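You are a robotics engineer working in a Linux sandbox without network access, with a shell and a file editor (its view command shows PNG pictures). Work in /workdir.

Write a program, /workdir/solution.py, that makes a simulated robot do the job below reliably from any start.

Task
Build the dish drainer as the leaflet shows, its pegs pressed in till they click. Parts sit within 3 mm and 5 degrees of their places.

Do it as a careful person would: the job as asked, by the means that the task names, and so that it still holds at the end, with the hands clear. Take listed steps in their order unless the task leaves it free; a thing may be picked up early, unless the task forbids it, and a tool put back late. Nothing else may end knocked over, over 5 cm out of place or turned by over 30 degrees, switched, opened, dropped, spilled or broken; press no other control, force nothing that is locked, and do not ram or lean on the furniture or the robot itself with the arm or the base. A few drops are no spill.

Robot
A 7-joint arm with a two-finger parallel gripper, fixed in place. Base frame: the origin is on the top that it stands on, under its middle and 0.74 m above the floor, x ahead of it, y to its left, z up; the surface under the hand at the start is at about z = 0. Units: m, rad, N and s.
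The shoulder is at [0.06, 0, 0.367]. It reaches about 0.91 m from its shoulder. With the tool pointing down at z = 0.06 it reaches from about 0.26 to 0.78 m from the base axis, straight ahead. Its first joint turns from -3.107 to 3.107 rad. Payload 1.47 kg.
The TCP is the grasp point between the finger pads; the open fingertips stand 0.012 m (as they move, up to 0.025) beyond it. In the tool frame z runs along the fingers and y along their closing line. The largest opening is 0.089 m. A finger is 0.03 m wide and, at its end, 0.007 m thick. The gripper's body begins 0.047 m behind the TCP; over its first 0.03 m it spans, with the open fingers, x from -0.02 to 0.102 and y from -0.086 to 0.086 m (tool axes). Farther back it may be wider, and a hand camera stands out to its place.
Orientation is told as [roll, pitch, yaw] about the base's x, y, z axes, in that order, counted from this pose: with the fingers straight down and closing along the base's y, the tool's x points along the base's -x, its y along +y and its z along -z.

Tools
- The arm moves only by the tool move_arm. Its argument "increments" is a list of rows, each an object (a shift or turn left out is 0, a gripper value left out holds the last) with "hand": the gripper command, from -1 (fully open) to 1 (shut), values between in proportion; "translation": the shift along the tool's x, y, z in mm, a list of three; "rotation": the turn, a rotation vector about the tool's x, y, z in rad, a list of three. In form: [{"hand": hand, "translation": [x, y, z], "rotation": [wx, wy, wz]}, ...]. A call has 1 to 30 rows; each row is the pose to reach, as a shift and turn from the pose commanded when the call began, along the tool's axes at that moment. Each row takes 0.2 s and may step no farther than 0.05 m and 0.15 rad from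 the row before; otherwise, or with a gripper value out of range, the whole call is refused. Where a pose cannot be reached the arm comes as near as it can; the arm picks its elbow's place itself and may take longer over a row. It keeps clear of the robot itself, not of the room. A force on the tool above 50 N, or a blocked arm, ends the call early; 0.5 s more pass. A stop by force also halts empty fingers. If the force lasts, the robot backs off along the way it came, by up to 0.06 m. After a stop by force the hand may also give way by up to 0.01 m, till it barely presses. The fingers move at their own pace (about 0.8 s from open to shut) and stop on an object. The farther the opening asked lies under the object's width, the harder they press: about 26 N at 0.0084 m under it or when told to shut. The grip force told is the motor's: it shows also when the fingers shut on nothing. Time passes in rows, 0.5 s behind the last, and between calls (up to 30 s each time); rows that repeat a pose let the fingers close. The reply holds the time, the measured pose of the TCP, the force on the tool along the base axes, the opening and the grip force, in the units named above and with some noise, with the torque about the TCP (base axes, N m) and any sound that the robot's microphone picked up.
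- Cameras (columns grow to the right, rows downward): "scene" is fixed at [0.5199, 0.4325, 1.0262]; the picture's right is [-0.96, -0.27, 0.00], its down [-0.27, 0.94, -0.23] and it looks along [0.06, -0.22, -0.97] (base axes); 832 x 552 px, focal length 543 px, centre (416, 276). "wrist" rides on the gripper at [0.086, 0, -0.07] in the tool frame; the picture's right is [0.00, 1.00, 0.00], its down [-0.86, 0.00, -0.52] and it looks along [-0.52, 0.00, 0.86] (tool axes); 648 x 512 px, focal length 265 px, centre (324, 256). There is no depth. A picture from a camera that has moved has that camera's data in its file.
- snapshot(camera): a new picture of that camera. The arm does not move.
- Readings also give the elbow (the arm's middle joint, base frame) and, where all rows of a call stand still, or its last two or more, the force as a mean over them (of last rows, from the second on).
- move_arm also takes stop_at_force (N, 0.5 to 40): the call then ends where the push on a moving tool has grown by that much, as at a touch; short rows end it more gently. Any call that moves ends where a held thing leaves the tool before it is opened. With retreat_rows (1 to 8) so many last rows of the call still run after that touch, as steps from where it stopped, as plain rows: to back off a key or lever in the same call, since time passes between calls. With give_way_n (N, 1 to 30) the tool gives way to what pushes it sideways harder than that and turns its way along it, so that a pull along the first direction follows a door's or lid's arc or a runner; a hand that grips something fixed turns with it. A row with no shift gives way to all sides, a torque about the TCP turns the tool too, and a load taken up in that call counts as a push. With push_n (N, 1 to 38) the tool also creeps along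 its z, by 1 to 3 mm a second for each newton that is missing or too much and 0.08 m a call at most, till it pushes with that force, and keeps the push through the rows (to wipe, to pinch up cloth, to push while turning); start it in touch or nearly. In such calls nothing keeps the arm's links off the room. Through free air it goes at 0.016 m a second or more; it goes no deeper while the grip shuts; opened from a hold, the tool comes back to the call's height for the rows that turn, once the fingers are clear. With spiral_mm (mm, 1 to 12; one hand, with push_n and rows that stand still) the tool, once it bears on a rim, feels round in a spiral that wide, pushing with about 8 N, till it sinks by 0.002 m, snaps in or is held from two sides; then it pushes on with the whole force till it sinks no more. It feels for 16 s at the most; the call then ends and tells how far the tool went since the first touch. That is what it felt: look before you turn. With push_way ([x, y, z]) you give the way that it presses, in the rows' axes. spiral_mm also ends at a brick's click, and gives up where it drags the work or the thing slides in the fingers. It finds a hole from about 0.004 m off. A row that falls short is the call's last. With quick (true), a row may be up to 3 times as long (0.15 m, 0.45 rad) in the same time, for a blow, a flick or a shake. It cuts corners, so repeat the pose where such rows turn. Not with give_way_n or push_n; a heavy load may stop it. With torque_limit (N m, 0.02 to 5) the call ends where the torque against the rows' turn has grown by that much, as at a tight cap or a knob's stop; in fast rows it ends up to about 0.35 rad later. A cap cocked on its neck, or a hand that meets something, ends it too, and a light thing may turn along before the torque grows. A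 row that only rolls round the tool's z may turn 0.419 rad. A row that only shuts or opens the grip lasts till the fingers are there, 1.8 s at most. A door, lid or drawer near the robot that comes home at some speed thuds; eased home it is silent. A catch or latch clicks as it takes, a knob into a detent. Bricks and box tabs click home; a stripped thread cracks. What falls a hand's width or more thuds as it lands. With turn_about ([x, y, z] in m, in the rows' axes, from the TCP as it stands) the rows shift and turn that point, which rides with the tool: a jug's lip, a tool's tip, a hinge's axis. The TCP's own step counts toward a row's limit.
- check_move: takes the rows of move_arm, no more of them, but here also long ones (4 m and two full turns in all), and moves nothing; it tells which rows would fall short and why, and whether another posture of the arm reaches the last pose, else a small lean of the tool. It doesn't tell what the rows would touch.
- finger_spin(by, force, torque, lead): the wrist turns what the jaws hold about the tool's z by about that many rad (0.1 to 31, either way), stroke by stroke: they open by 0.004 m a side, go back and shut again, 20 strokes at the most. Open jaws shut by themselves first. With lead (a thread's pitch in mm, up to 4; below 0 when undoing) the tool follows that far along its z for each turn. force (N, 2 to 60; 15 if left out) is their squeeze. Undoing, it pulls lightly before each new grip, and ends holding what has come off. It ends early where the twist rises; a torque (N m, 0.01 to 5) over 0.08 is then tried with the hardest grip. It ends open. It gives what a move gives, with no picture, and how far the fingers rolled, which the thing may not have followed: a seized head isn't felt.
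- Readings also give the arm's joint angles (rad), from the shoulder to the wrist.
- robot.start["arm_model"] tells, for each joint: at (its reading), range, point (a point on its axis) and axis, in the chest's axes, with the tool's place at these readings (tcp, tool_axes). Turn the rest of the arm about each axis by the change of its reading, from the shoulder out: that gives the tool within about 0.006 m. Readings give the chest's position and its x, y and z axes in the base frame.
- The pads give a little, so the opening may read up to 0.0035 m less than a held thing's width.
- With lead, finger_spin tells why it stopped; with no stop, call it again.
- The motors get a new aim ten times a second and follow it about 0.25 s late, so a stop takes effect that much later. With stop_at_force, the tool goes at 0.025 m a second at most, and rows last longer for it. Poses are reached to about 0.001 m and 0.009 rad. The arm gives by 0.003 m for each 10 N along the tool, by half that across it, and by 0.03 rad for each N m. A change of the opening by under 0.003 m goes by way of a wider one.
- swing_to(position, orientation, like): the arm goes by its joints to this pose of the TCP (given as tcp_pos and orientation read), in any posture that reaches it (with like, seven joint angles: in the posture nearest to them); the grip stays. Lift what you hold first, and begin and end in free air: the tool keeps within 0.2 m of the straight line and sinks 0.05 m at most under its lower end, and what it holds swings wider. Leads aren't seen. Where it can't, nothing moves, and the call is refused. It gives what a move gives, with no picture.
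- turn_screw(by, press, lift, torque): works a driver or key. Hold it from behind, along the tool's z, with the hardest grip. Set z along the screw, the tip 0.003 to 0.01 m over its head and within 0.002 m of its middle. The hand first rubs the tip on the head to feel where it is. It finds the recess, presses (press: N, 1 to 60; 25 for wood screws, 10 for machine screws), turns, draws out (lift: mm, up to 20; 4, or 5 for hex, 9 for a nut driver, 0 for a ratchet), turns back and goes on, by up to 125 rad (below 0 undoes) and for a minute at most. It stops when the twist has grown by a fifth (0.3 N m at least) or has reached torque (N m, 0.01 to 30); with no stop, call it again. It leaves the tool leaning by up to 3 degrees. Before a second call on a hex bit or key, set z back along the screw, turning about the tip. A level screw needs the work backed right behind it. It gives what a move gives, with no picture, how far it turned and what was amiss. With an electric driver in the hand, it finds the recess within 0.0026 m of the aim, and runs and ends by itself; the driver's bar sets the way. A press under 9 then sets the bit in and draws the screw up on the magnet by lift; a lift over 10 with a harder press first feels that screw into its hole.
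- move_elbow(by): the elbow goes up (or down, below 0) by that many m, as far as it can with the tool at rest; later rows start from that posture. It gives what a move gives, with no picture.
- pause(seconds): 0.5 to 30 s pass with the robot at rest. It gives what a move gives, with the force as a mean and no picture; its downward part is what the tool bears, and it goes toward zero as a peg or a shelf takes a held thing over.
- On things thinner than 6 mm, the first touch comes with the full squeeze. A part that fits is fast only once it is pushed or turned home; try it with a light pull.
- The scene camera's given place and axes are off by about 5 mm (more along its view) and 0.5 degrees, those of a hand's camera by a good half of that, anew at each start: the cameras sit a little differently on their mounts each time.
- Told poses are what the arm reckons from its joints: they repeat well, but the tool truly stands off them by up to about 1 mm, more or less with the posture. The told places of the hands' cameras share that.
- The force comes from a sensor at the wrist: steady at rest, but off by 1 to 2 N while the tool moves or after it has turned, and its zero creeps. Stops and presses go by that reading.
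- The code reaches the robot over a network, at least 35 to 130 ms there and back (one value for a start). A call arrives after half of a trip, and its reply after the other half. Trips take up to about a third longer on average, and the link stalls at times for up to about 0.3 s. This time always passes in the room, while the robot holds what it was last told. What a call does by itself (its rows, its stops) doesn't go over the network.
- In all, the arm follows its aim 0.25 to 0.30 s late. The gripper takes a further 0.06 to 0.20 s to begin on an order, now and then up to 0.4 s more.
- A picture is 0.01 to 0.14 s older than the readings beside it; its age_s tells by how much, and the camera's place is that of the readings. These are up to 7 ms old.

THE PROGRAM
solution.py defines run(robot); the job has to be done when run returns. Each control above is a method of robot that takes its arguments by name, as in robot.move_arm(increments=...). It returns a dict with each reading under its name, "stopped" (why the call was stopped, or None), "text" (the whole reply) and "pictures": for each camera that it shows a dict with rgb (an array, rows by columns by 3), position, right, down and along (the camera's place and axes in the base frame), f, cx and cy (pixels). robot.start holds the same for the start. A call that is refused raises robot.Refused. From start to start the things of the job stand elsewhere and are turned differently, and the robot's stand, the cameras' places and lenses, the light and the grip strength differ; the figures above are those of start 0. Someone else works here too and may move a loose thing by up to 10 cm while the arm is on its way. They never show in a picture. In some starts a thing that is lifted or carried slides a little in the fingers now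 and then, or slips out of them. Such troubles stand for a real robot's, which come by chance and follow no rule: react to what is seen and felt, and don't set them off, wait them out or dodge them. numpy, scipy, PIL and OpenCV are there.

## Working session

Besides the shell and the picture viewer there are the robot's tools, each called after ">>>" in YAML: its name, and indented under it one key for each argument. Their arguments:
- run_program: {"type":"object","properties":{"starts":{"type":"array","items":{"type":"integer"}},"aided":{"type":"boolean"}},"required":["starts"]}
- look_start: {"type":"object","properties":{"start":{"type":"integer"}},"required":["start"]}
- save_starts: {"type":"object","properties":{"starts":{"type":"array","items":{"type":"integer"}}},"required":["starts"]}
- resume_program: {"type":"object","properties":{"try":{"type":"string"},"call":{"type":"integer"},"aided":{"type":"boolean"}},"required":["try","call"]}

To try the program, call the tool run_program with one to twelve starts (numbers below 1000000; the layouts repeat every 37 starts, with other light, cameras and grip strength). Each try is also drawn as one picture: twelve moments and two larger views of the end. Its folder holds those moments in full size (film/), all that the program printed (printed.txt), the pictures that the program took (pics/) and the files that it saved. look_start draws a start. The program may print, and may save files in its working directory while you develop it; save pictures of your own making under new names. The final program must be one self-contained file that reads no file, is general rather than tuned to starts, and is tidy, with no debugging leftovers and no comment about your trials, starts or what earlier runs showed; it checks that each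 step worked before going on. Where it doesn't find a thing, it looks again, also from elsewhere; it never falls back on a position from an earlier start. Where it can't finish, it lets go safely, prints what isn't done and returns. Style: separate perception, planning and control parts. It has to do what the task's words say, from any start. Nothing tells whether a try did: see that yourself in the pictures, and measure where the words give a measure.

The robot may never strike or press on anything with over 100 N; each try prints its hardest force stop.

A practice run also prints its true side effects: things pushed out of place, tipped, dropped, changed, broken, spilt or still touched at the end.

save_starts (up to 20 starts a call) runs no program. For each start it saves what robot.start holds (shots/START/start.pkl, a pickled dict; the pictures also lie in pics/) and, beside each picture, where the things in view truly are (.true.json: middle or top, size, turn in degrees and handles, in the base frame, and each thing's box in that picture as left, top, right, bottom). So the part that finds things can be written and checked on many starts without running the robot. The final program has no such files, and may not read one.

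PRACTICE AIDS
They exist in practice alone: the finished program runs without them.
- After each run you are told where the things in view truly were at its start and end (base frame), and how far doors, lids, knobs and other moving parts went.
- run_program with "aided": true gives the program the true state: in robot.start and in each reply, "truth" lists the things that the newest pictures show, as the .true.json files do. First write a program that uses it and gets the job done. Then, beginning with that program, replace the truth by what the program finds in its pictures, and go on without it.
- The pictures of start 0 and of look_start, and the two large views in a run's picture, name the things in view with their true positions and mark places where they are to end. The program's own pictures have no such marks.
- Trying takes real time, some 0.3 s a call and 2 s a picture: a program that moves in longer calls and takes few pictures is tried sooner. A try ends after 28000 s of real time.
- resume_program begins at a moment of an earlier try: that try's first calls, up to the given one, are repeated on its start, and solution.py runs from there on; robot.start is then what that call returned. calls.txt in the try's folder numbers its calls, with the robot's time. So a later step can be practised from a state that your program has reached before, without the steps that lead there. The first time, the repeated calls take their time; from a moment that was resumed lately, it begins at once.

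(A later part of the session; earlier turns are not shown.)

```bash
cd /workdir; cat src/25_search.py src/28_scene.py
```

```text
def colour_support(body, views, others):
    """The share of the body's visible spots that have the colour they should."""
    spots, found, shown = apply(body.pose, body.shape.spots), 0, 0
    for view in views:
        cells = view.cells(view.project(spots)[0])
        shows = view.free[cells]
        for other in others:
            shows = shows & ~other.hides(view.pose[:3, 3], spots, 0)
        found, shown = found + view.colours[body.shape.colours, cells] @ shows, shown + shows.sum()
    return (found + 0.7) / (shown + 1)


def likeness(body, views, others):
    return edge_support(body, views, others) * colour_support(body, views, others)


class Guesses:
    """Many poses of one shape, scored together against pictures."""

    def __init__(self, shape, places, rotations):
        self.shape, self.places, self.rotations = shape, places, rotations

    def take(self, index):
        return Guesses(self.shape, self.places[index], self.rotations[index])

    def best(self, scores, count):
        return self.take(np.argsort(-scores)[:count])

    def body(self, i):
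        return Body(self.shape, frame(self.places[i] - self.rotations[i] @ self.shape.spots[0], self.rotations[i]))

    def _seen_from(self, view, points):
        """Batches of the guesses that lie in a view: indices, rotations and origins in its frame."""
        pixels, places = view.project(self.places)
        inside = (np.abs(pixels - view.centre) < view.size * 0.56).all(axis=1) & (places[:, 2] < 0.55)
        batch = 200000 // points
        inside = np.flatnonzero(inside)
        for index in (inside[i:i + batch] for i in range(0, len(inside), batch)):
            rotations = view.pose[:3, :3].T @ self.rotations[index]
            yield index, rotations.transpose(0, 2, 1), places[index] - rotations @ self.shape.spots[0]

    def colour_scores(self, views):
        found, shown = np.zeros((2, len(self.places)))
        for view in views:
            for index, back, origins in self._seen_from(view, len(self.shape.spots)):
                cells = view.cells(view.pixels(self.shape.spots @ back + origins[:, None]))
                found[index] += (view.colours[self.shape.colours, cells] * view.free[cells]).sum(axis=1)
                shown[index] += view.free[cells].sum(axis=1)
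        return found / (shown + 0.1 * len(self.shape.spots))

    def edge_scores(self, views, samples):
        rows = np.linspace(0, len(self.shape.edges) - 1, min(samples, len(self.shape.edges))).astype(int)
        found, shown = np.zeros((2, len(self.places)))
        for view in views:
            for index, back, origins in self._seen_from(view, len(rows)):
                points, along, facing = outline_samples(self.shape, -(back @ origins[..., None])[..., 0], rows)
                local, along = points @ back + origins[:, None], along @ back
                run = along[..., :2] * local[..., 2:] - local[..., :2] * along[..., 2:]
                way = np.rint(np.arctan2(run[..., 1], run[..., 0]) * DIRECTIONS / math.pi).astype(int) % DIRECTIONS
                cells = view.cells(view.pixels(local))
                shows = facing & view.free[cells]
                found[index] += (view.nearness[way, cells] * shows).sum(axis=1)
                shown[index] += shows.sum(axis=1)
        return found / (shown + 0.25 * len(rows))

    def scores(self, views, samples):
        return self.colour_scores(views) * self.edge_scores(views, samples)

    def leaders(self, scores, count, spacing=12 * MM):
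        """The best guesses that differ clearly from each other."""
        chosen, left = [], np.argsort(-scores)
        spots = self.places[:, None] + (self.shape.spots - self.shape.spots[0]) @ self.rotations.transpose(0, 2, 1)
        while len(left) and len(chosen) < count:
            chosen.append(left[0])
            apart = np.linalg.norm(spots[left, :, None] - spots[left[0]], axis=3).min(axis=2).max(axis=1)
            left = left[apart > spacing]
        return self.take(np.array(chosen, int))

    def polished(self, views, random, rounds=(1.0, 0.7, 0.4), tries=60):
        """Each guess moved to the best of many small random changes, several times over."""
        now = self
        for scale in rounds if len(self.places) else ():
            many = now.take(np.repeat(np.arange(len(now.places)), tries))
            changes = random.normal(size=(len(many.places), 6)) * scale
            changes[::tries] = 0
            many = Guesses(self.shape, many.places + changes[:, :3] * 2.5 * MM, turn(changes[:, 3:] * 4 * DEG) @ many.rotations)
            now = many.take(many.scores(views, 60).reshape(-1, tries).argmax(axis=1) + np.arange(len(now.places)) * tries)
        return now


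def coloured_places(points, colour, views, known):
    """The points that have a colour in the pictures and that no known body accounts for."""
    for body in known:
        near = np.flatnonzero(np.linalg.norm(points - body.middle, axis=1) < 0.2)
        points = np.delete(points, near[body.distance(points[near]) < 1.5 * MM], axis=0)
    right, wrong = np.zeros((2, len(points)))
    for view in views:
        cells = view.cells(view.project(points)[0])
        right += view.colours[colour, cells] * view.free[cells]
        wrong += (1 - view.colours[colour, cells]) * view.free[cells]
    keep = np.flatnonzero((right > 0.7) & (right > 0.4 * wrong))
    points, right, wrong = points[keep], *np.zeros((2, len(keep)))
    for view in views:
        cells = view.cells(view.project(points)[0])
        shows = view.free[cells]
        for body in known:
            index = np.flatnonzero(shows)
            shows[index] = ~body.hides(view.pose[:3, 3], points[index], 0)
        right += view.colours[colour, cells] * shows
        wrong += (1 - view.colours[colour, cells]) * shows
    return points[(right > 0.7) & (right > 2.5 * wrong)]


def near_edges(points, views):
    """The points that show near clear edges, as those inside a thing do and those of a bare top don't."""
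    near, shown = np.zeros((2, len(points)))
    for view in views:
        contrast = np.sqrt(np.hypot(view.tensor[..., 0], view.tensor[..., 1])) / view.tensor[..., 2]
        busy = cv2.dilate(ramp(contrast, 0.05, 0.09), np.ones((17, 17), np.uint8)).ravel()
        cells = view.cells(view.project(points)[0])
        near, shown = near + busy[cells] * view.free[cells], shown + view.free[cells]
    return points[near > 0.75 * shown]


def work_area(spacing):
    """A level grid over all that lies within the arm's reach."""
    grid = np.mgrid[0.1:0.97:spacing, -0.6:0.6:spacing, 0:1].reshape(3, -1).T
    return grid[np.linalg.norm(grid, axis=1) < 0.97]


def resting_guesses(shape, rest, level, views, known):
    """Poses of a shape that lies on a level in one of its steady ways."""
    height = level - ((shape.skin - shape.spots[0]) @ rest[2]).min()
    places = work_area(10 * MM if shape is BASE else 4 * MM) + height * Z
    places = coloured_places(places, shape.colours[0], views, known)
    if shape.colours[0] == WOOD:
        places = near_edges(places, views)
    span = 360 if shape.symmetry == 1 or rest[2, 2] ** 2 < 0.5 else 180 if shape.symmetry == 2 else 1
    rotations = turn(np.outer(np.arange(0, span, 5) * DEG, Z)) @ rest
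    return Guesses(shape, np.repeat(places, len(rotations), axis=0), np.tile(rotations, (len(places), 1, 1)))


def shortlist(guesses, views, count):
    """Narrows many guesses down to a few, with ever more thorough scores."""
    colour = guesses.colour_scores(views)
    guesses = guesses.best(colour, min(40000, (colour > 0.55).sum()))
    guesses = guesses.best(guesses.scores(views, 24), 5000)
    scores = guesses.scores(views, 100)
    return guesses.leaders(scores, count)


def refit(body, views, others, leeway, random, spread=1.5):
    """Fits a body that may be some way off its guess, and tells how well it then matches."""
    changes = random.normal(size=(600, 6)) @ leeway.T * spread
    rotations = turn(changes[:, 3:]) @ body.pose[:3, :3]
    places = body.middle + changes[:, :3] + rotations @ (body.shape.spots[0] - body.shape.middle)
    guesses = Guesses(body.shape, places, rotations)
    guesses = guesses.leaders(guesses.scores(views, 120), 3, 4 * MM)
    trials = [Body(body.shape, body.pose)] + [guesses.body(i) for i in range(len(guesses.places))]
    scores = []
    for trial in trials:
        fit(trial, views, others, leeway, 5)
        scores.append(likeness(trial, views, others))
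    best = int(np.argmax(scores + np.eye(len(trials))[0] * 0.02))
    body.pose = trials[best].pose
    return scores[best]


def lookalikes(body):
    """Poses that share most of their edges with this one."""
    half_turn = frame(rotation=turn(Z * math.pi))
    changes = {RAIL: [frame(X * side * 34 * MM) for side in (-1, 1)],
               FIN: [frame(Y * y * MM) @ flip for y in (-20, -9, 0, 9, 20) for flip in (np.eye(4), half_turn)]}
    return [Body(body.shape, body.pose @ change) for change in changes.get(body.shape, [])]


class Scene:
    """All that the robot knows of the work place."""

    SURE, LIKELY = 0.5, 0.36
    LOOSE = freedom(3, 4)

    def __init__(self):
        self.mount = Mount()
        self.random = np.random.default_rng(0)
        self.base = None
        self.parts, self.holders = [], []
        self.clutter = np.zeros((0, 3))

    @property
    def level(self):
        """The height of the board under the base."""
        return self.base.pose[2, 3] - BASE_THICKNESS * MM

    @property
    def table(self):
        return self.level - BOARD_THICKNESS

    def others(self, body=None):
        return [other for other in [self.base, *self.parts, *self.holders] if other is not body]

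    def obstacles(self, body=None):
        return np.concatenate([other.skin() for other in self.others(body)] + [self.clutter])

    def seat_pose(self, seat):
        return self.base.pose @ seat.pose

    def sits_in(self, part, seat, shift=2.6 * MM, angle=4.2 * DEG):
        off, tilt = misfit(part, self.seat_pose(seat))
        return part.shape is seat.shape and np.linalg.norm(off) < shift and tilt < angle

    def open_seats(self, shape):
        return [seat for seat in SEATS if seat.shape is shape and not any(self.sits_in(p, seat) for p in self.parts)]

    def loose_parts(self, shape):
        return [part for part in self.parts if part.shape is shape and not any(self.sits_in(part, s) for s in SEATS)]

    def missing(self, shape):
        return STEPS[shape] - sum(part.shape is shape for part in self.parts)

    def find_base(self, views):
        guesses = shortlist(resting_guesses(BASE, np.eye(3), BOARD_THICKNESS, views, []), views, 6)
        bodies = [guesses.body(i) for i in range(len(guesses.places))]
        for body in bodies:
            fit(body, views, [], freedom((10, 10, 5), (0, 0, 5)), 12)
        bodies += [Body(BASE, body.pose @ frame(rotation=turn(Z * math.pi))) for body in bodies]
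        scores = [likeness(body, views, []) for body in bodies]
        if scores and max(scores) > self.SURE:
            self.base = bodies[int(np.argmax(scores))]
        return self.base is not None

    def calibrate(self, views):
        """Fits the base and the camera's mount together, to views from several sides."""
        for reach in (14, 3):
            fit(self.base, views, self.others(self.base), freedom((5, 5, 5), (0, 0, 2)), reach, self.mount)
        return likeness(self.base, views, self.others(self.base)) > self.SURE

    def follow_base(self, views, held=None):
        """Refits the base to fresh views; what is seated on it goes along."""
        before = self.base.pose
        seated = [part for part in self.parts if any(self.sits_in(part, seat) for seat in SEATS) and part is not held]
        fit(self.base, views, self.others(self.base), freedom((1, 1, 0.6), (0, 0, 0.2)), 4)
        for part in seated:
            part.pose = self.base.pose @ inverse(before) @ part.pose
        return likeness(self.base, views, self.others(self.base))

    def recheck(self, views):
        """Refits the known parts to fresh views and forgets those that are no longer there."""
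        for part in list(self.parts):
            fit(part, views, self.others(part), self.LOOSE, 4)
            if likeness(part, views, self.others(part)) < self.LIKELY:
                self.parts.remove(part)

    def _adopt(self, guesses, views, threshold):
        """Takes the best matches among the guesses as parts, those in front before those they hide."""
        shape = guesses.shape
        guesses = shortlist(guesses, views, self.missing(shape) * 2 + 3).polished(views, self.random)
        bodies, found = [guesses.body(i) for i in range(len(guesses.places))], []
        while bodies and self.missing(shape):
            known = self.others()
            for body in bodies:
                if not found or np.linalg.norm(body.middle - found[-1].middle) < 0.06:
                    fit(body, views, known, self.LOOSE, 5)
            bodies = [body for body in bodies if not any(body.overlaps(other) for other in self.parts)]
            scores = [likeness(body, views, known) for body in bodies]
            if not bodies or max(scores) < threshold:
                break
            found.append(bodies.pop(int(np.argmax(scores))))
            self.parts.append(found[-1])
        for part in found:
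            known = self.others(part)
            trials = [Body(shape, part.pose)] + lookalikes(part)
            for trial in trials:
                fit(trial, views, known, self.LOOSE, 4)
            part.pose = max(trials, key=lambda trial: likeness(trial, views, known)).pose

    def find_parts(self, views, shapes, thorough):
        """Searches for missing parts: upright on the board first, then however they may lie."""
        for shape in shapes:
            ways = [(rest, level) for rest in shape.rests for level in (self.level, self.table, self.base.pose[2, 3])]
            for rest, level in ways if thorough else ways[:1]:
                if self.missing(shape):
                    self._adopt(resting_guesses(shape, rest, level, views, self.others()), views, self.SURE)

    def note_holders(self):
        """Fins and pegs that stand upright on the board stand in holders, which stay when they go."""
        for part in self.parts:
            if part.shape in HOLDERS and part.pose[2, 2] > 0.98 and part.skin()[:, 2].min() < self.level + 5 * MM:
                self.holders.append(Body(HOLDERS[part.shape], part.pose))
```

```bash
cd /workdir; cat src/40_plan.py src/60_control.py
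```

```text
# ======================================================================================
# Planning
# ======================================================================================


def tool_pose(position, yaw, lean=0 * Z):
    """The tool turned about the vertical by yaw, then leaned by a level rotation vector."""
    return frame(position, turn(lean) @ turn(Z * yaw) @ FINGERS_DOWN)


def backed_off(pose, distance):
    return shifted(pose, -distance * pose[:3, 2])


class Kinematics:
    """The arm's joints, to tell which tool poses it reaches at ease with its elbow up."""

    ELBOW_RANGE = (0.62, 3.0)
    LIMIT_MARGIN = 0.25

    def __init__(self, start):
        model, chest = start["arm_model"], frame(start["chest position"], np.array(start["chest axes"]).T)
        self.at = np.array(model["at"])
        self.low, self.high = np.array(model["range"]).T + np.array([[1], [-1]]) * self.LIMIT_MARGIN
        self.low[3], self.high[3] = self.ELBOW_RANGE
        self.points = apply(chest, model["point"])
        self.axes = unit(np.array(model["axis"]) @ chest[:3, :3].T)
        self.tool = chest @ frame(model["tcp"], Rotation.from_matrix(np.array(model["tool_axes"]).T).as_matrix())
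        self.shoulder = self.points[1]

    def forward(self, joints):
        rotation, origin = np.tile(np.eye(3), (len(joints), 1, 1)), np.zeros((len(joints), 3))
        points, axes = [], []
        for point, axis, angles in zip(self.points, self.axes, (joints - self.at).T):
            points.append(rotation @ point + origin)
            axes.append(rotation @ axis)
            rotation = rotation @ turn(np.outer(angles, axis))
            origin = points[-1] - rotation @ point
        return rotation @ self.tool[:3, 3] + origin, rotation @ self.tool[:3, :3], np.stack(points, 1), np.stack(axes, 1)

    def heading(self, position):
        return math.atan2(position[1] - self.shoulder[1], position[0] - self.shoulder[0])

    def yaw_and_lean(self, pose):
        """Splits a tool pose's rotation; the yaw runs over the last joint's range without a jump."""
        lean, heading = turn_between(-Z, pose[:3, 2]), self.heading(pose[:3, 3])
        level = lean.T @ pose[:3, :3] @ FINGERS_DOWN
        return heading + (math.atan2(level[1, 0], level[0, 0]) - heading) % (2 * math.pi), rotvec_of(lean)

    def solve(self, poses, like=None):
        """Joint angles for tool poses, with the elbow up or like given ones, and whether each is reached."""
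        poses = np.array(poses)
        headings = np.array([self.heading(pose[:3, 3]) for pose in poses])
        joints = np.tile([0, 0.3, 0, 1.9, 0, 0.9, math.pi], (len(poses), 1))
        joints[:, 0] = headings
        joints[:, 6] += headings - [self.yaw_and_lean(pose)[0] for pose in poses]
        if like is not None:
            joints[:] = like
        for _ in range(30):
            place, rotation, points, axes = self.forward(joints)
            error = np.hstack([poses[:, :3, 3] - place, 0.3 * rotvec_of(poses[:, :3, :3] @ rotation.transpose(0, 2, 1))])
            reached = np.linalg.norm(error, axis=1) < 0.7 * MM
            if reached.all():
                break
            slopes = np.concatenate([np.cross(axes, place[:, None] - points), 0.3 * axes], axis=2)
            eager = slopes * np.array([1, 1, 0.3, 1, 1, 1, 1])[:, None]
            change = (eager @ np.linalg.solve(slopes.transpose(0, 2, 1) @ eager + 1e-4 * np.eye(6), error[..., None]))[..., 0]
            change /= np.maximum(1, np.abs(change).max(axis=1, keepdims=True) / 0.4)
            joints = np.clip(joints + change, self.low, self.high)
        return joints, reached

    def swing(self, start, like, end):
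        """The tool's poses while the joints go evenly from those at start to those at end."""
        joints = np.linspace(self.solve([start], like)[0][0], self.solve([end])[0][0], 40)
        return [frame(*pose) for pose in zip(*self.forward(joints)[:2])]

    def between(self, start, end, step, angle):
        """Poses from start (left out) to end, no farther apart than a step and an angle."""
        (yaw_a, lean_a), (yaw_b, lean_b) = self.yaw_and_lean(start), self.yaw_and_lean(end)
        shift = end[:3, 3] - start[:3, 3]
        swing = abs(yaw_b - yaw_a) + np.linalg.norm(lean_b - lean_a)
        count = max(1, math.ceil(max(np.linalg.norm(shift) / step, swing / angle)))
        return [tool_pose(start[:3, 3] + s * shift, yaw_a + s * (yaw_b - yaw_a), lean_a + s * (lean_b - lean_a))
                for s in np.arange(1, count + 1) / count]

    def along(self, corners):
        return [pose for a, b in zip(corners, corners[1:]) for pose in self.between(a, b, 0.012, 0.08)]

    def within_reach(self, pose):
        """The pose, moved level towards or away from the shoulder if the arm needs that."""
        outward = unit((pose[:3, 3] - self.shoulder) * [1, 1, 0])
        options = [shifted(pose, outward * 0.01 * k) for k in sorted(range(-15, 16), key=abs)]
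        return options[int(np.argmax(self.solve(options)[1]))]


class Grasp:
    """A way to hold a part: the tool's pose in the part's frame, once the pads have squared it up.

    depth is how far the fingertips pass into the part's outline; cant is the angle by which the
    pads may be askew as they close, where the arm can't reach the square pose.
    """

    def __init__(self, tip, approach, closing, width, depth, cost, cant=0.0, room=8 * MM):
        axes = np.column_stack([np.cross(closing, approach), closing, approach])
        self.hold = frame(tip - approach * fingertip_reach(width), axes)
        self.entry = turned(self.hold, turn(axes[:, 0] * cant), tip - approach * depth / 2)
        self.width, self.depth, self.cost, self.cant = width, depth, cost, cant
        self.opening = min(FULL_OPENING, width / math.cos(cant) + depth * math.tan(abs(cant)) + 2 * room)


def signed(*values):
    return sorted({sign * value for value in values for sign in (-1, 1)})


def rail_grasps():
    for x, pitch, depth, cant, room, side in itertools.product(
            signed(0, 17, 34, 51), signed(0, 15, 30), (22, 16, 11), signed(0, 7, 13, 19), (8, 4), (-1, 1)):
        approach = turn(Y * pitch * DEG) @ -Z
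        tip = np.array([x, 0, 28 - depth + 12 * abs(approach[0])]) * MM
        cost = abs(x) / 40 + (22 - depth) / 8 + abs(cant) / 8 + (8 - room) / 5
        yield Grasp(tip, approach, side * Y, 22 * MM, depth * MM, cost, cant * DEG, room * MM)


def fin_grasps():
    rim = FIN.skin[FIN.skin[:, 0] > 0]
    for y, pitch, cant, side in itertools.product(
            signed(0, 20), signed(0, 25, 45, 65), signed(0, 4, 8, 12, 16, 20, 23, 26, 29, 32, 36), (-1, 1)):
        approach, middle = turn(X * pitch * DEG) @ -Z, np.array([0, y, 35]) * MM
        ahead = (rim - middle) @ approach
        edge = ahead[np.abs((rim - middle) @ np.cross(X, approach)) < 4 * MM].min()
        for depth in (30, 21, 15) if abs(cant) < 5 else (21, 15) if abs(cant) < 13 else (15,):
            cost = abs(y) / 20 + (30 - depth) / 12 + abs(cant) / 5
            yield Grasp(middle + approach * (edge + depth * MM), approach, side * X, 6 * MM, depth * MM, cost, cant * DEG, 5.5 * MM)


def round_grasps(width, holds, room):
    """Grasps across a round part: each hold is a height on its axis, an overshoot and a cost."""
    for (height, overshoot, cost), pitch, spin, side in itertools.product(
            holds, (0, 12, 22, 32, 45, 60, 75), range(0, 360, 15), (-1, 1)):
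        if pitch or side > 0:
            closing = turn(Z * spin * DEG) @ Y
            approach = turn(closing * pitch * DEG) @ -Z
            tip = Z * height * MM + approach * overshoot * MM
            yield Grasp(tip, approach, side * closing, width, (overshoot + 22) * MM, cost, room=room)


GRASPS = {RAIL: list(rail_grasps()), FIN: list(fin_grasps()),
          POT: list(round_grasps(58 * MM, [(74, 22, 0), (82, 18, 0.4), (58, 18, 0.6)], 12 * MM)),
          PEG: list(round_grasps(15.6 * MM, [(82, 22, 0), (82, 12, 0.7), (82, 3, 1.4), (82, -4, 2.5), (82, -7, 3)], 8 * MM))}


def gap(boxes, pose, points, far=0.03):
    """The least distance of the points from boxes at a pose, up to far."""
    local = apply(inverse(pose), points)
    local = local[((local > boxes[:, 0].min(axis=0) - far) & (local < boxes[:, 1].max(axis=0) + far)).all(axis=1)]
    return min(far, box_distance(boxes, local).min()) if len(local) else far


class Planner:
    """Chooses grasps and paths that the arm reaches and that touch nothing."""

    HOVER = 18 * MM
    TRAVEL_GAP = 10 * MM
    WORK_GAP = 2 * MM

    def __init__(self, kinematics, scene):
        self.kinematics, self.scene = kinematics, scene

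    def hand_gap(self, pose, opening, points, floor, far=0.03):
        fingers, body = np.array(finger_boxes(opening)), np.array(HOUSING + WRIST)
        lowest = apply(pose, box_corners([*fingers, *body]))[:, 2].min()
        return min(gap(fingers, pose, points, far), gap(body, pose, points, far) - 2 * MM, lowest - floor + 1 * MM)

    def strain(self, pose):
        """What a tool pose costs: for its lean, and for the last joint's turn from its middle."""
        yaw, lean = self.kinematics.yaw_and_lean(pose)
        spin = abs(yaw - self.kinematics.heading(pose[:3, 3]) - math.pi)
        return (np.linalg.norm(lean) / (22 * DEG)) ** 1.5 + 0.1 * spin + 2 * max(0, spin - 2.2)

    def reaches(self, groups):
        """For each list of tool poses, whether the arm reaches them all."""
        reached = self.kinematics.solve([pose for group in groups for pose in group])[1]
        return reached.reshape(len(groups), -1).all(axis=1)

    def workable(self, options, points, floor, own=None, batch=40):
        """Of (cost, tool pose, grasp, opening) options, yields the clear and reachable ones, cheapest first."""
        options = sorted(options, key=lambda option: option[0])
        for first in range(0, len(options), batch):
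            clear = []
            for cost, pose, grasp, opening in options[first:first + batch]:
                hover = backed_off(pose, grasp.depth + self.HOVER)
                room = self.hand_gap(pose, opening, points, -1, 0.012)
                if room > self.WORK_GAP and self.hand_gap(pose, grasp.width, points[:0], floor) > self.WORK_GAP \
                        and self.hand_gap(hover, opening, points, floor, 0.012) > self.WORK_GAP \
                        and (own is None or gap(np.array(HOUSING), pose, own, 0.01) > 6 * MM):
                    clear.append((cost + (0.012 - room) / 0.008, pose, grasp, [pose, hover, shifted(pose, 0.035 * Z)]))
            if clear:
                reached = self.reaches([option[3] for option in clear])
                yield from (option[:3] for option in sorted(itertools.compress(clear, reached), key=lambda option: option[0]))

    def near(self, place, part):
        points = self.scene.obstacles(part)
        return points[np.linalg.norm(points - place, axis=1) < 0.38]

    def placings(self, part, grasp, goal, points):
        """Workable ways to leave a part at a goal with a grasp: their cost and the tool's pose."""
        spins = range(0, 360, 360 // part.shape.symmetry if part.shape.symmetry != ROUND else 15)
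        tools = [goal @ frame(rotation=turn(Z * spin * DEG)) @ grasp.hold for spin in spins]
        options = [(self.strain(tool), tool, grasp, release_opening(grasp)) for tool in tools if tool[2, 2] < -0.3]
        return self.workable(options, points, self.scene.level)

    def pick_and_place(self, part, goal, shunned=()):
        """The cheapest grasp that can both take the part and leave it at the goal, and that pose."""
        pose = part.pose
        if part.shape.symmetry == ROUND:
            upright = frame(rotation=turn(Z * math.atan2(pose[1, 2], pose[0, 2])) if pose[2, 2] < 0.998 else np.eye(3))
            part.pose = pose = nearest_twin(part.shape, pose, frame(rotation=turn_between(Z, pose[:3, 2])) @ upright)
        options = []
        for grasp in GRASPS[part.shape]:
            tool = pose @ grasp.entry
            if tool[2, 2] < -0.3:
                later = (math.acos(-grasp.hold[2, 2]) / (22 * DEG)) ** 1.5
                shun = sum(1.5 for other in shunned if np.abs(other - tool).max() < 0.02)
                options.append((grasp.cost + self.strain(tool) + later + shun, tool, grasp, grasp.opening))
        here, there = self.near(part.middle, part), self.near(goal[:3, 3], part)
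        floor = min(self.scene.level, part.skin()[:, 2].min())
        found = []
        for cost, _, grasp in itertools.islice(self.workable(options, here, floor, part.skin()), 150):
            if found and cost > min(option[0] for option in found):
                break
            for more, tool, _ in itertools.islice(self.placings(part, grasp, goal, there), 1):
                later = (math.acos(-grasp.hold[2, 2]) / (22 * DEG)) ** 1.5
                found.append((cost + more - later, grasp, tool @ inverse(grasp.hold)))
            if len(found) > 5:
                break
        return min(found, key=lambda option: option[0])[1:] if found else None

    def _lowest_route(self, start, goal, room, crossing, via=()):
        """Corners of the lowest path (up, across, down) along which there is enough room."""
        kinematics = self.kinematics
        ends = [(pose[:3, 3], room(pose)) for pose in (start, goal)]

        def clear(pose):
            at_ends = [at_end - 1.5 * MM + 0.15 * np.linalg.norm((pose[:3, 3] - end)[:2]) for end, at_end in ends]
            return room(pose) > min(self.TRAVEL_GAP, *at_ends)

        for height in max(start[2, 3], goal[2, 3]) + np.arange(0, 0.2, 0.012):
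            corners = [kinematics.within_reach(shifted(pose, (height - pose[2, 3]) * Z)) for pose in (start, *via, goal)]
            if all(map(clear, kinematics.along([start, corners[0]]) + kinematics.along([corners[-1], goal]))):
                path = crossing(corners)
                if all(map(clear, path)) and kinematics.solve(path[::3] + corners[-1:])[1].all():
                    return corners
        return None

    def swing_route(self, start, joints, goal, opening):
        """Two poses over start and goal between which the empty hand can swing by the joints."""
        points = self.scene.obstacles()
        corners = self._lowest_route(start, goal, lambda pose: self.hand_gap(pose, opening, points, self.scene.table, 0.015),
                                     lambda ends: self.kinematics.swing(ends[0], joints, ends[1]))
        if not corners:
            raise Trouble("no clear path for the hand")
        return corners

    def carry_route(self, start, goal, opening, part):
        """Corners of a path of straight lines that keeps the hand and the part in it clear."""
        points, grip = self.scene.obstacles(part), inverse(start) @ part.pose

        def room(pose):
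            lowest = apply(pose @ grip, part.shape.skin)[:, 2].min()
            return min(self.hand_gap(pose, opening, points, self.scene.table, 0.015),
                       gap(part.shape.boxes, pose @ grip, points, 0.015), lowest - self.scene.level)

        for via in ([], [tool_pose(self.scene.base.middle, math.pi)]):
            corners = self._lowest_route(start, goal, room, self.kinematics.along, via)
            if corners:
                return corners
        raise Trouble(f"no clear path for the {part.shape.name}")


def release_opening(grasp):
    return grasp.width + 12 * MM


# ======================================================================================
# Control
# ======================================================================================


class Trouble(Exception):
    """A step didn't go as planned; the robot has to look afresh before it goes on."""


class Arm:
    """Moves the tool through poses in the base frame, and watches for stops and lost parts."""

    def __init__(self, robot, kinematics):
        self.robot, self.kinematics = robot, kinematics
        self.reply = robot.start
        self.command = self.sent = -1.0
        self.part = self.grasp = self.hold = None
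        self.clicked = False

    @property
    def pose(self):
        return frame(self.reply["tcp_pos"], Rotation.from_euler("xyz", self.reply["orientation"]).as_matrix() @ FINGERS_DOWN)

    @property
    def opening(self):
        return self.reply["width"]

    @property
    def widest(self):
        """The opening that the fingers have or are on their way to."""
        return max(self.opening, (1 - self.command) / 2 * FULL_OPENING)

    @property
    def orders_pending(self):
        return self.command != self.sent

    def _send(self, poses, **options):
        """One call through these poses; rows count from where the tool truly is."""
        back = inverse(self.pose)
        rows = [{"hand": self.command, "translation": ((back @ pose)[:3, 3] / MM).tolist(),
                 "rotation": rotvec_of((back @ pose)[:3, :3]).tolist()} for pose in poses]
        self.sent = self.command
        self._note(self.robot.move_arm(increments=rows, **options))

    def _note(self, reply):
        self.reply = reply
        self.clicked |= any(line.startswith("heard") and ("snap" in line or "click" in line)
                            for line in reply["text"].splitlines())
        if self.part:
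            self.part.pose = self.pose @ inverse(self.hold)
            if "left the tool" in reply["text"] or self.opening < self.grasp.width - 3.5 * MM:
                self.part = None
                raise Trouble("it slipped out of the fingers")

    def note_grip(self):
        self.hold = inverse(self.part.pose) @ self.pose

    def tool_for(self, pose):
        """Where the tool is when the held part is at a pose."""
        return pose @ self.hold

    def set_opening(self, opening):
        self.command = float(np.clip(1 - 2 * opening / FULL_OPENING, -1, 1))

    def move(self, *corners, step=0.04):
        """Goes through free air, with a short halt at each corner so that it isn't cut."""
        poses, last = [], self.pose
        for corner in corners:
            if poses and np.abs(corner - last).max() < 1e-4:
                continue
            poses += poses[-1:] + self.kinematics.between(last, corner, step, 0.13)
            last = corner
        for first in range(0, len(poses), 30):
            batch = poses[first:first + 30]
            self._send(batch)
            if self.reply["stopped"] or np.linalg.norm(self.pose[:3, 3] - batch[-1][:3, 3]) > 8 * MM:
                raise Trouble("the arm fell short of its aim")

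    def settle(self, pose):
        """Goes a short way, and takes out what the first move leaves over."""
        for _ in range(2):
            if np.linalg.norm((self.pose[:3, 3] - pose[:3, 3])[:2]) > 0.8 * MM or np.abs(self.pose - pose).max() > 0.01:
                self.move(pose, step=0.01)

    def feel(self, pose, force, **options):
        """Goes slowly to a pose, or as far as it can without pushing harder; tells whether it got there."""
        poses = self.kinematics.between(self.pose, pose, 0.005, 0.03)
        for first in range(0, len(poses), 30):
            self._send(poses[first:first + 30], stop_at_force=force, **options)
            if self.reply["stopped"] or "out of reach" in self.reply["text"]:
                return False
        return True

    def press(self, direction, force, spiral=None):
        """Pushes with a force till the part sinks no more, if need be feeling round for the way in."""
        options = {"spiral_mm": spiral} if spiral else {}
        self._send([self.pose] * 8, push_n=force, push_way=(self.pose[:3, :3].T @ direction).tolist(), **options)

    def close(self, part, grasp, hold):
        self.command = 1.0
        self._send([self.pose])
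        if not grasp.width - 3 * MM < self.opening < grasp.width + 3 * MM + grasp.depth * math.tan(abs(grasp.cant)):
            raise Trouble("the fingers didn't close on the part")
        self.part, self.grasp, self.hold = part, grasp, hold

    def open(self, opening):
        self.part = None
        self.set_opening(opening)
        self._send([self.pose])

    def swing(self, pose):
        """Goes to a pose high in free air by the joints, which puts the elbow up."""
        joints = self.kinematics.solve([pose])[0][0]
        orientation = Rotation.from_matrix(pose[:3, :3] @ FINGERS_DOWN).as_euler("xyz")
        self._note(self.robot.swing_to(position=pose[:3, 3].tolist(), orientation=orientation.tolist(), like=joints.tolist()))
        if self.reply["stopped"]:
            raise Trouble("the arm was stopped on its way")

    def look(self, mount):
        picture = self.robot.snapshot(camera="wrist")["pictures"]["wrist"]
        return View(picture, self.pose, self.opening, mount)
```

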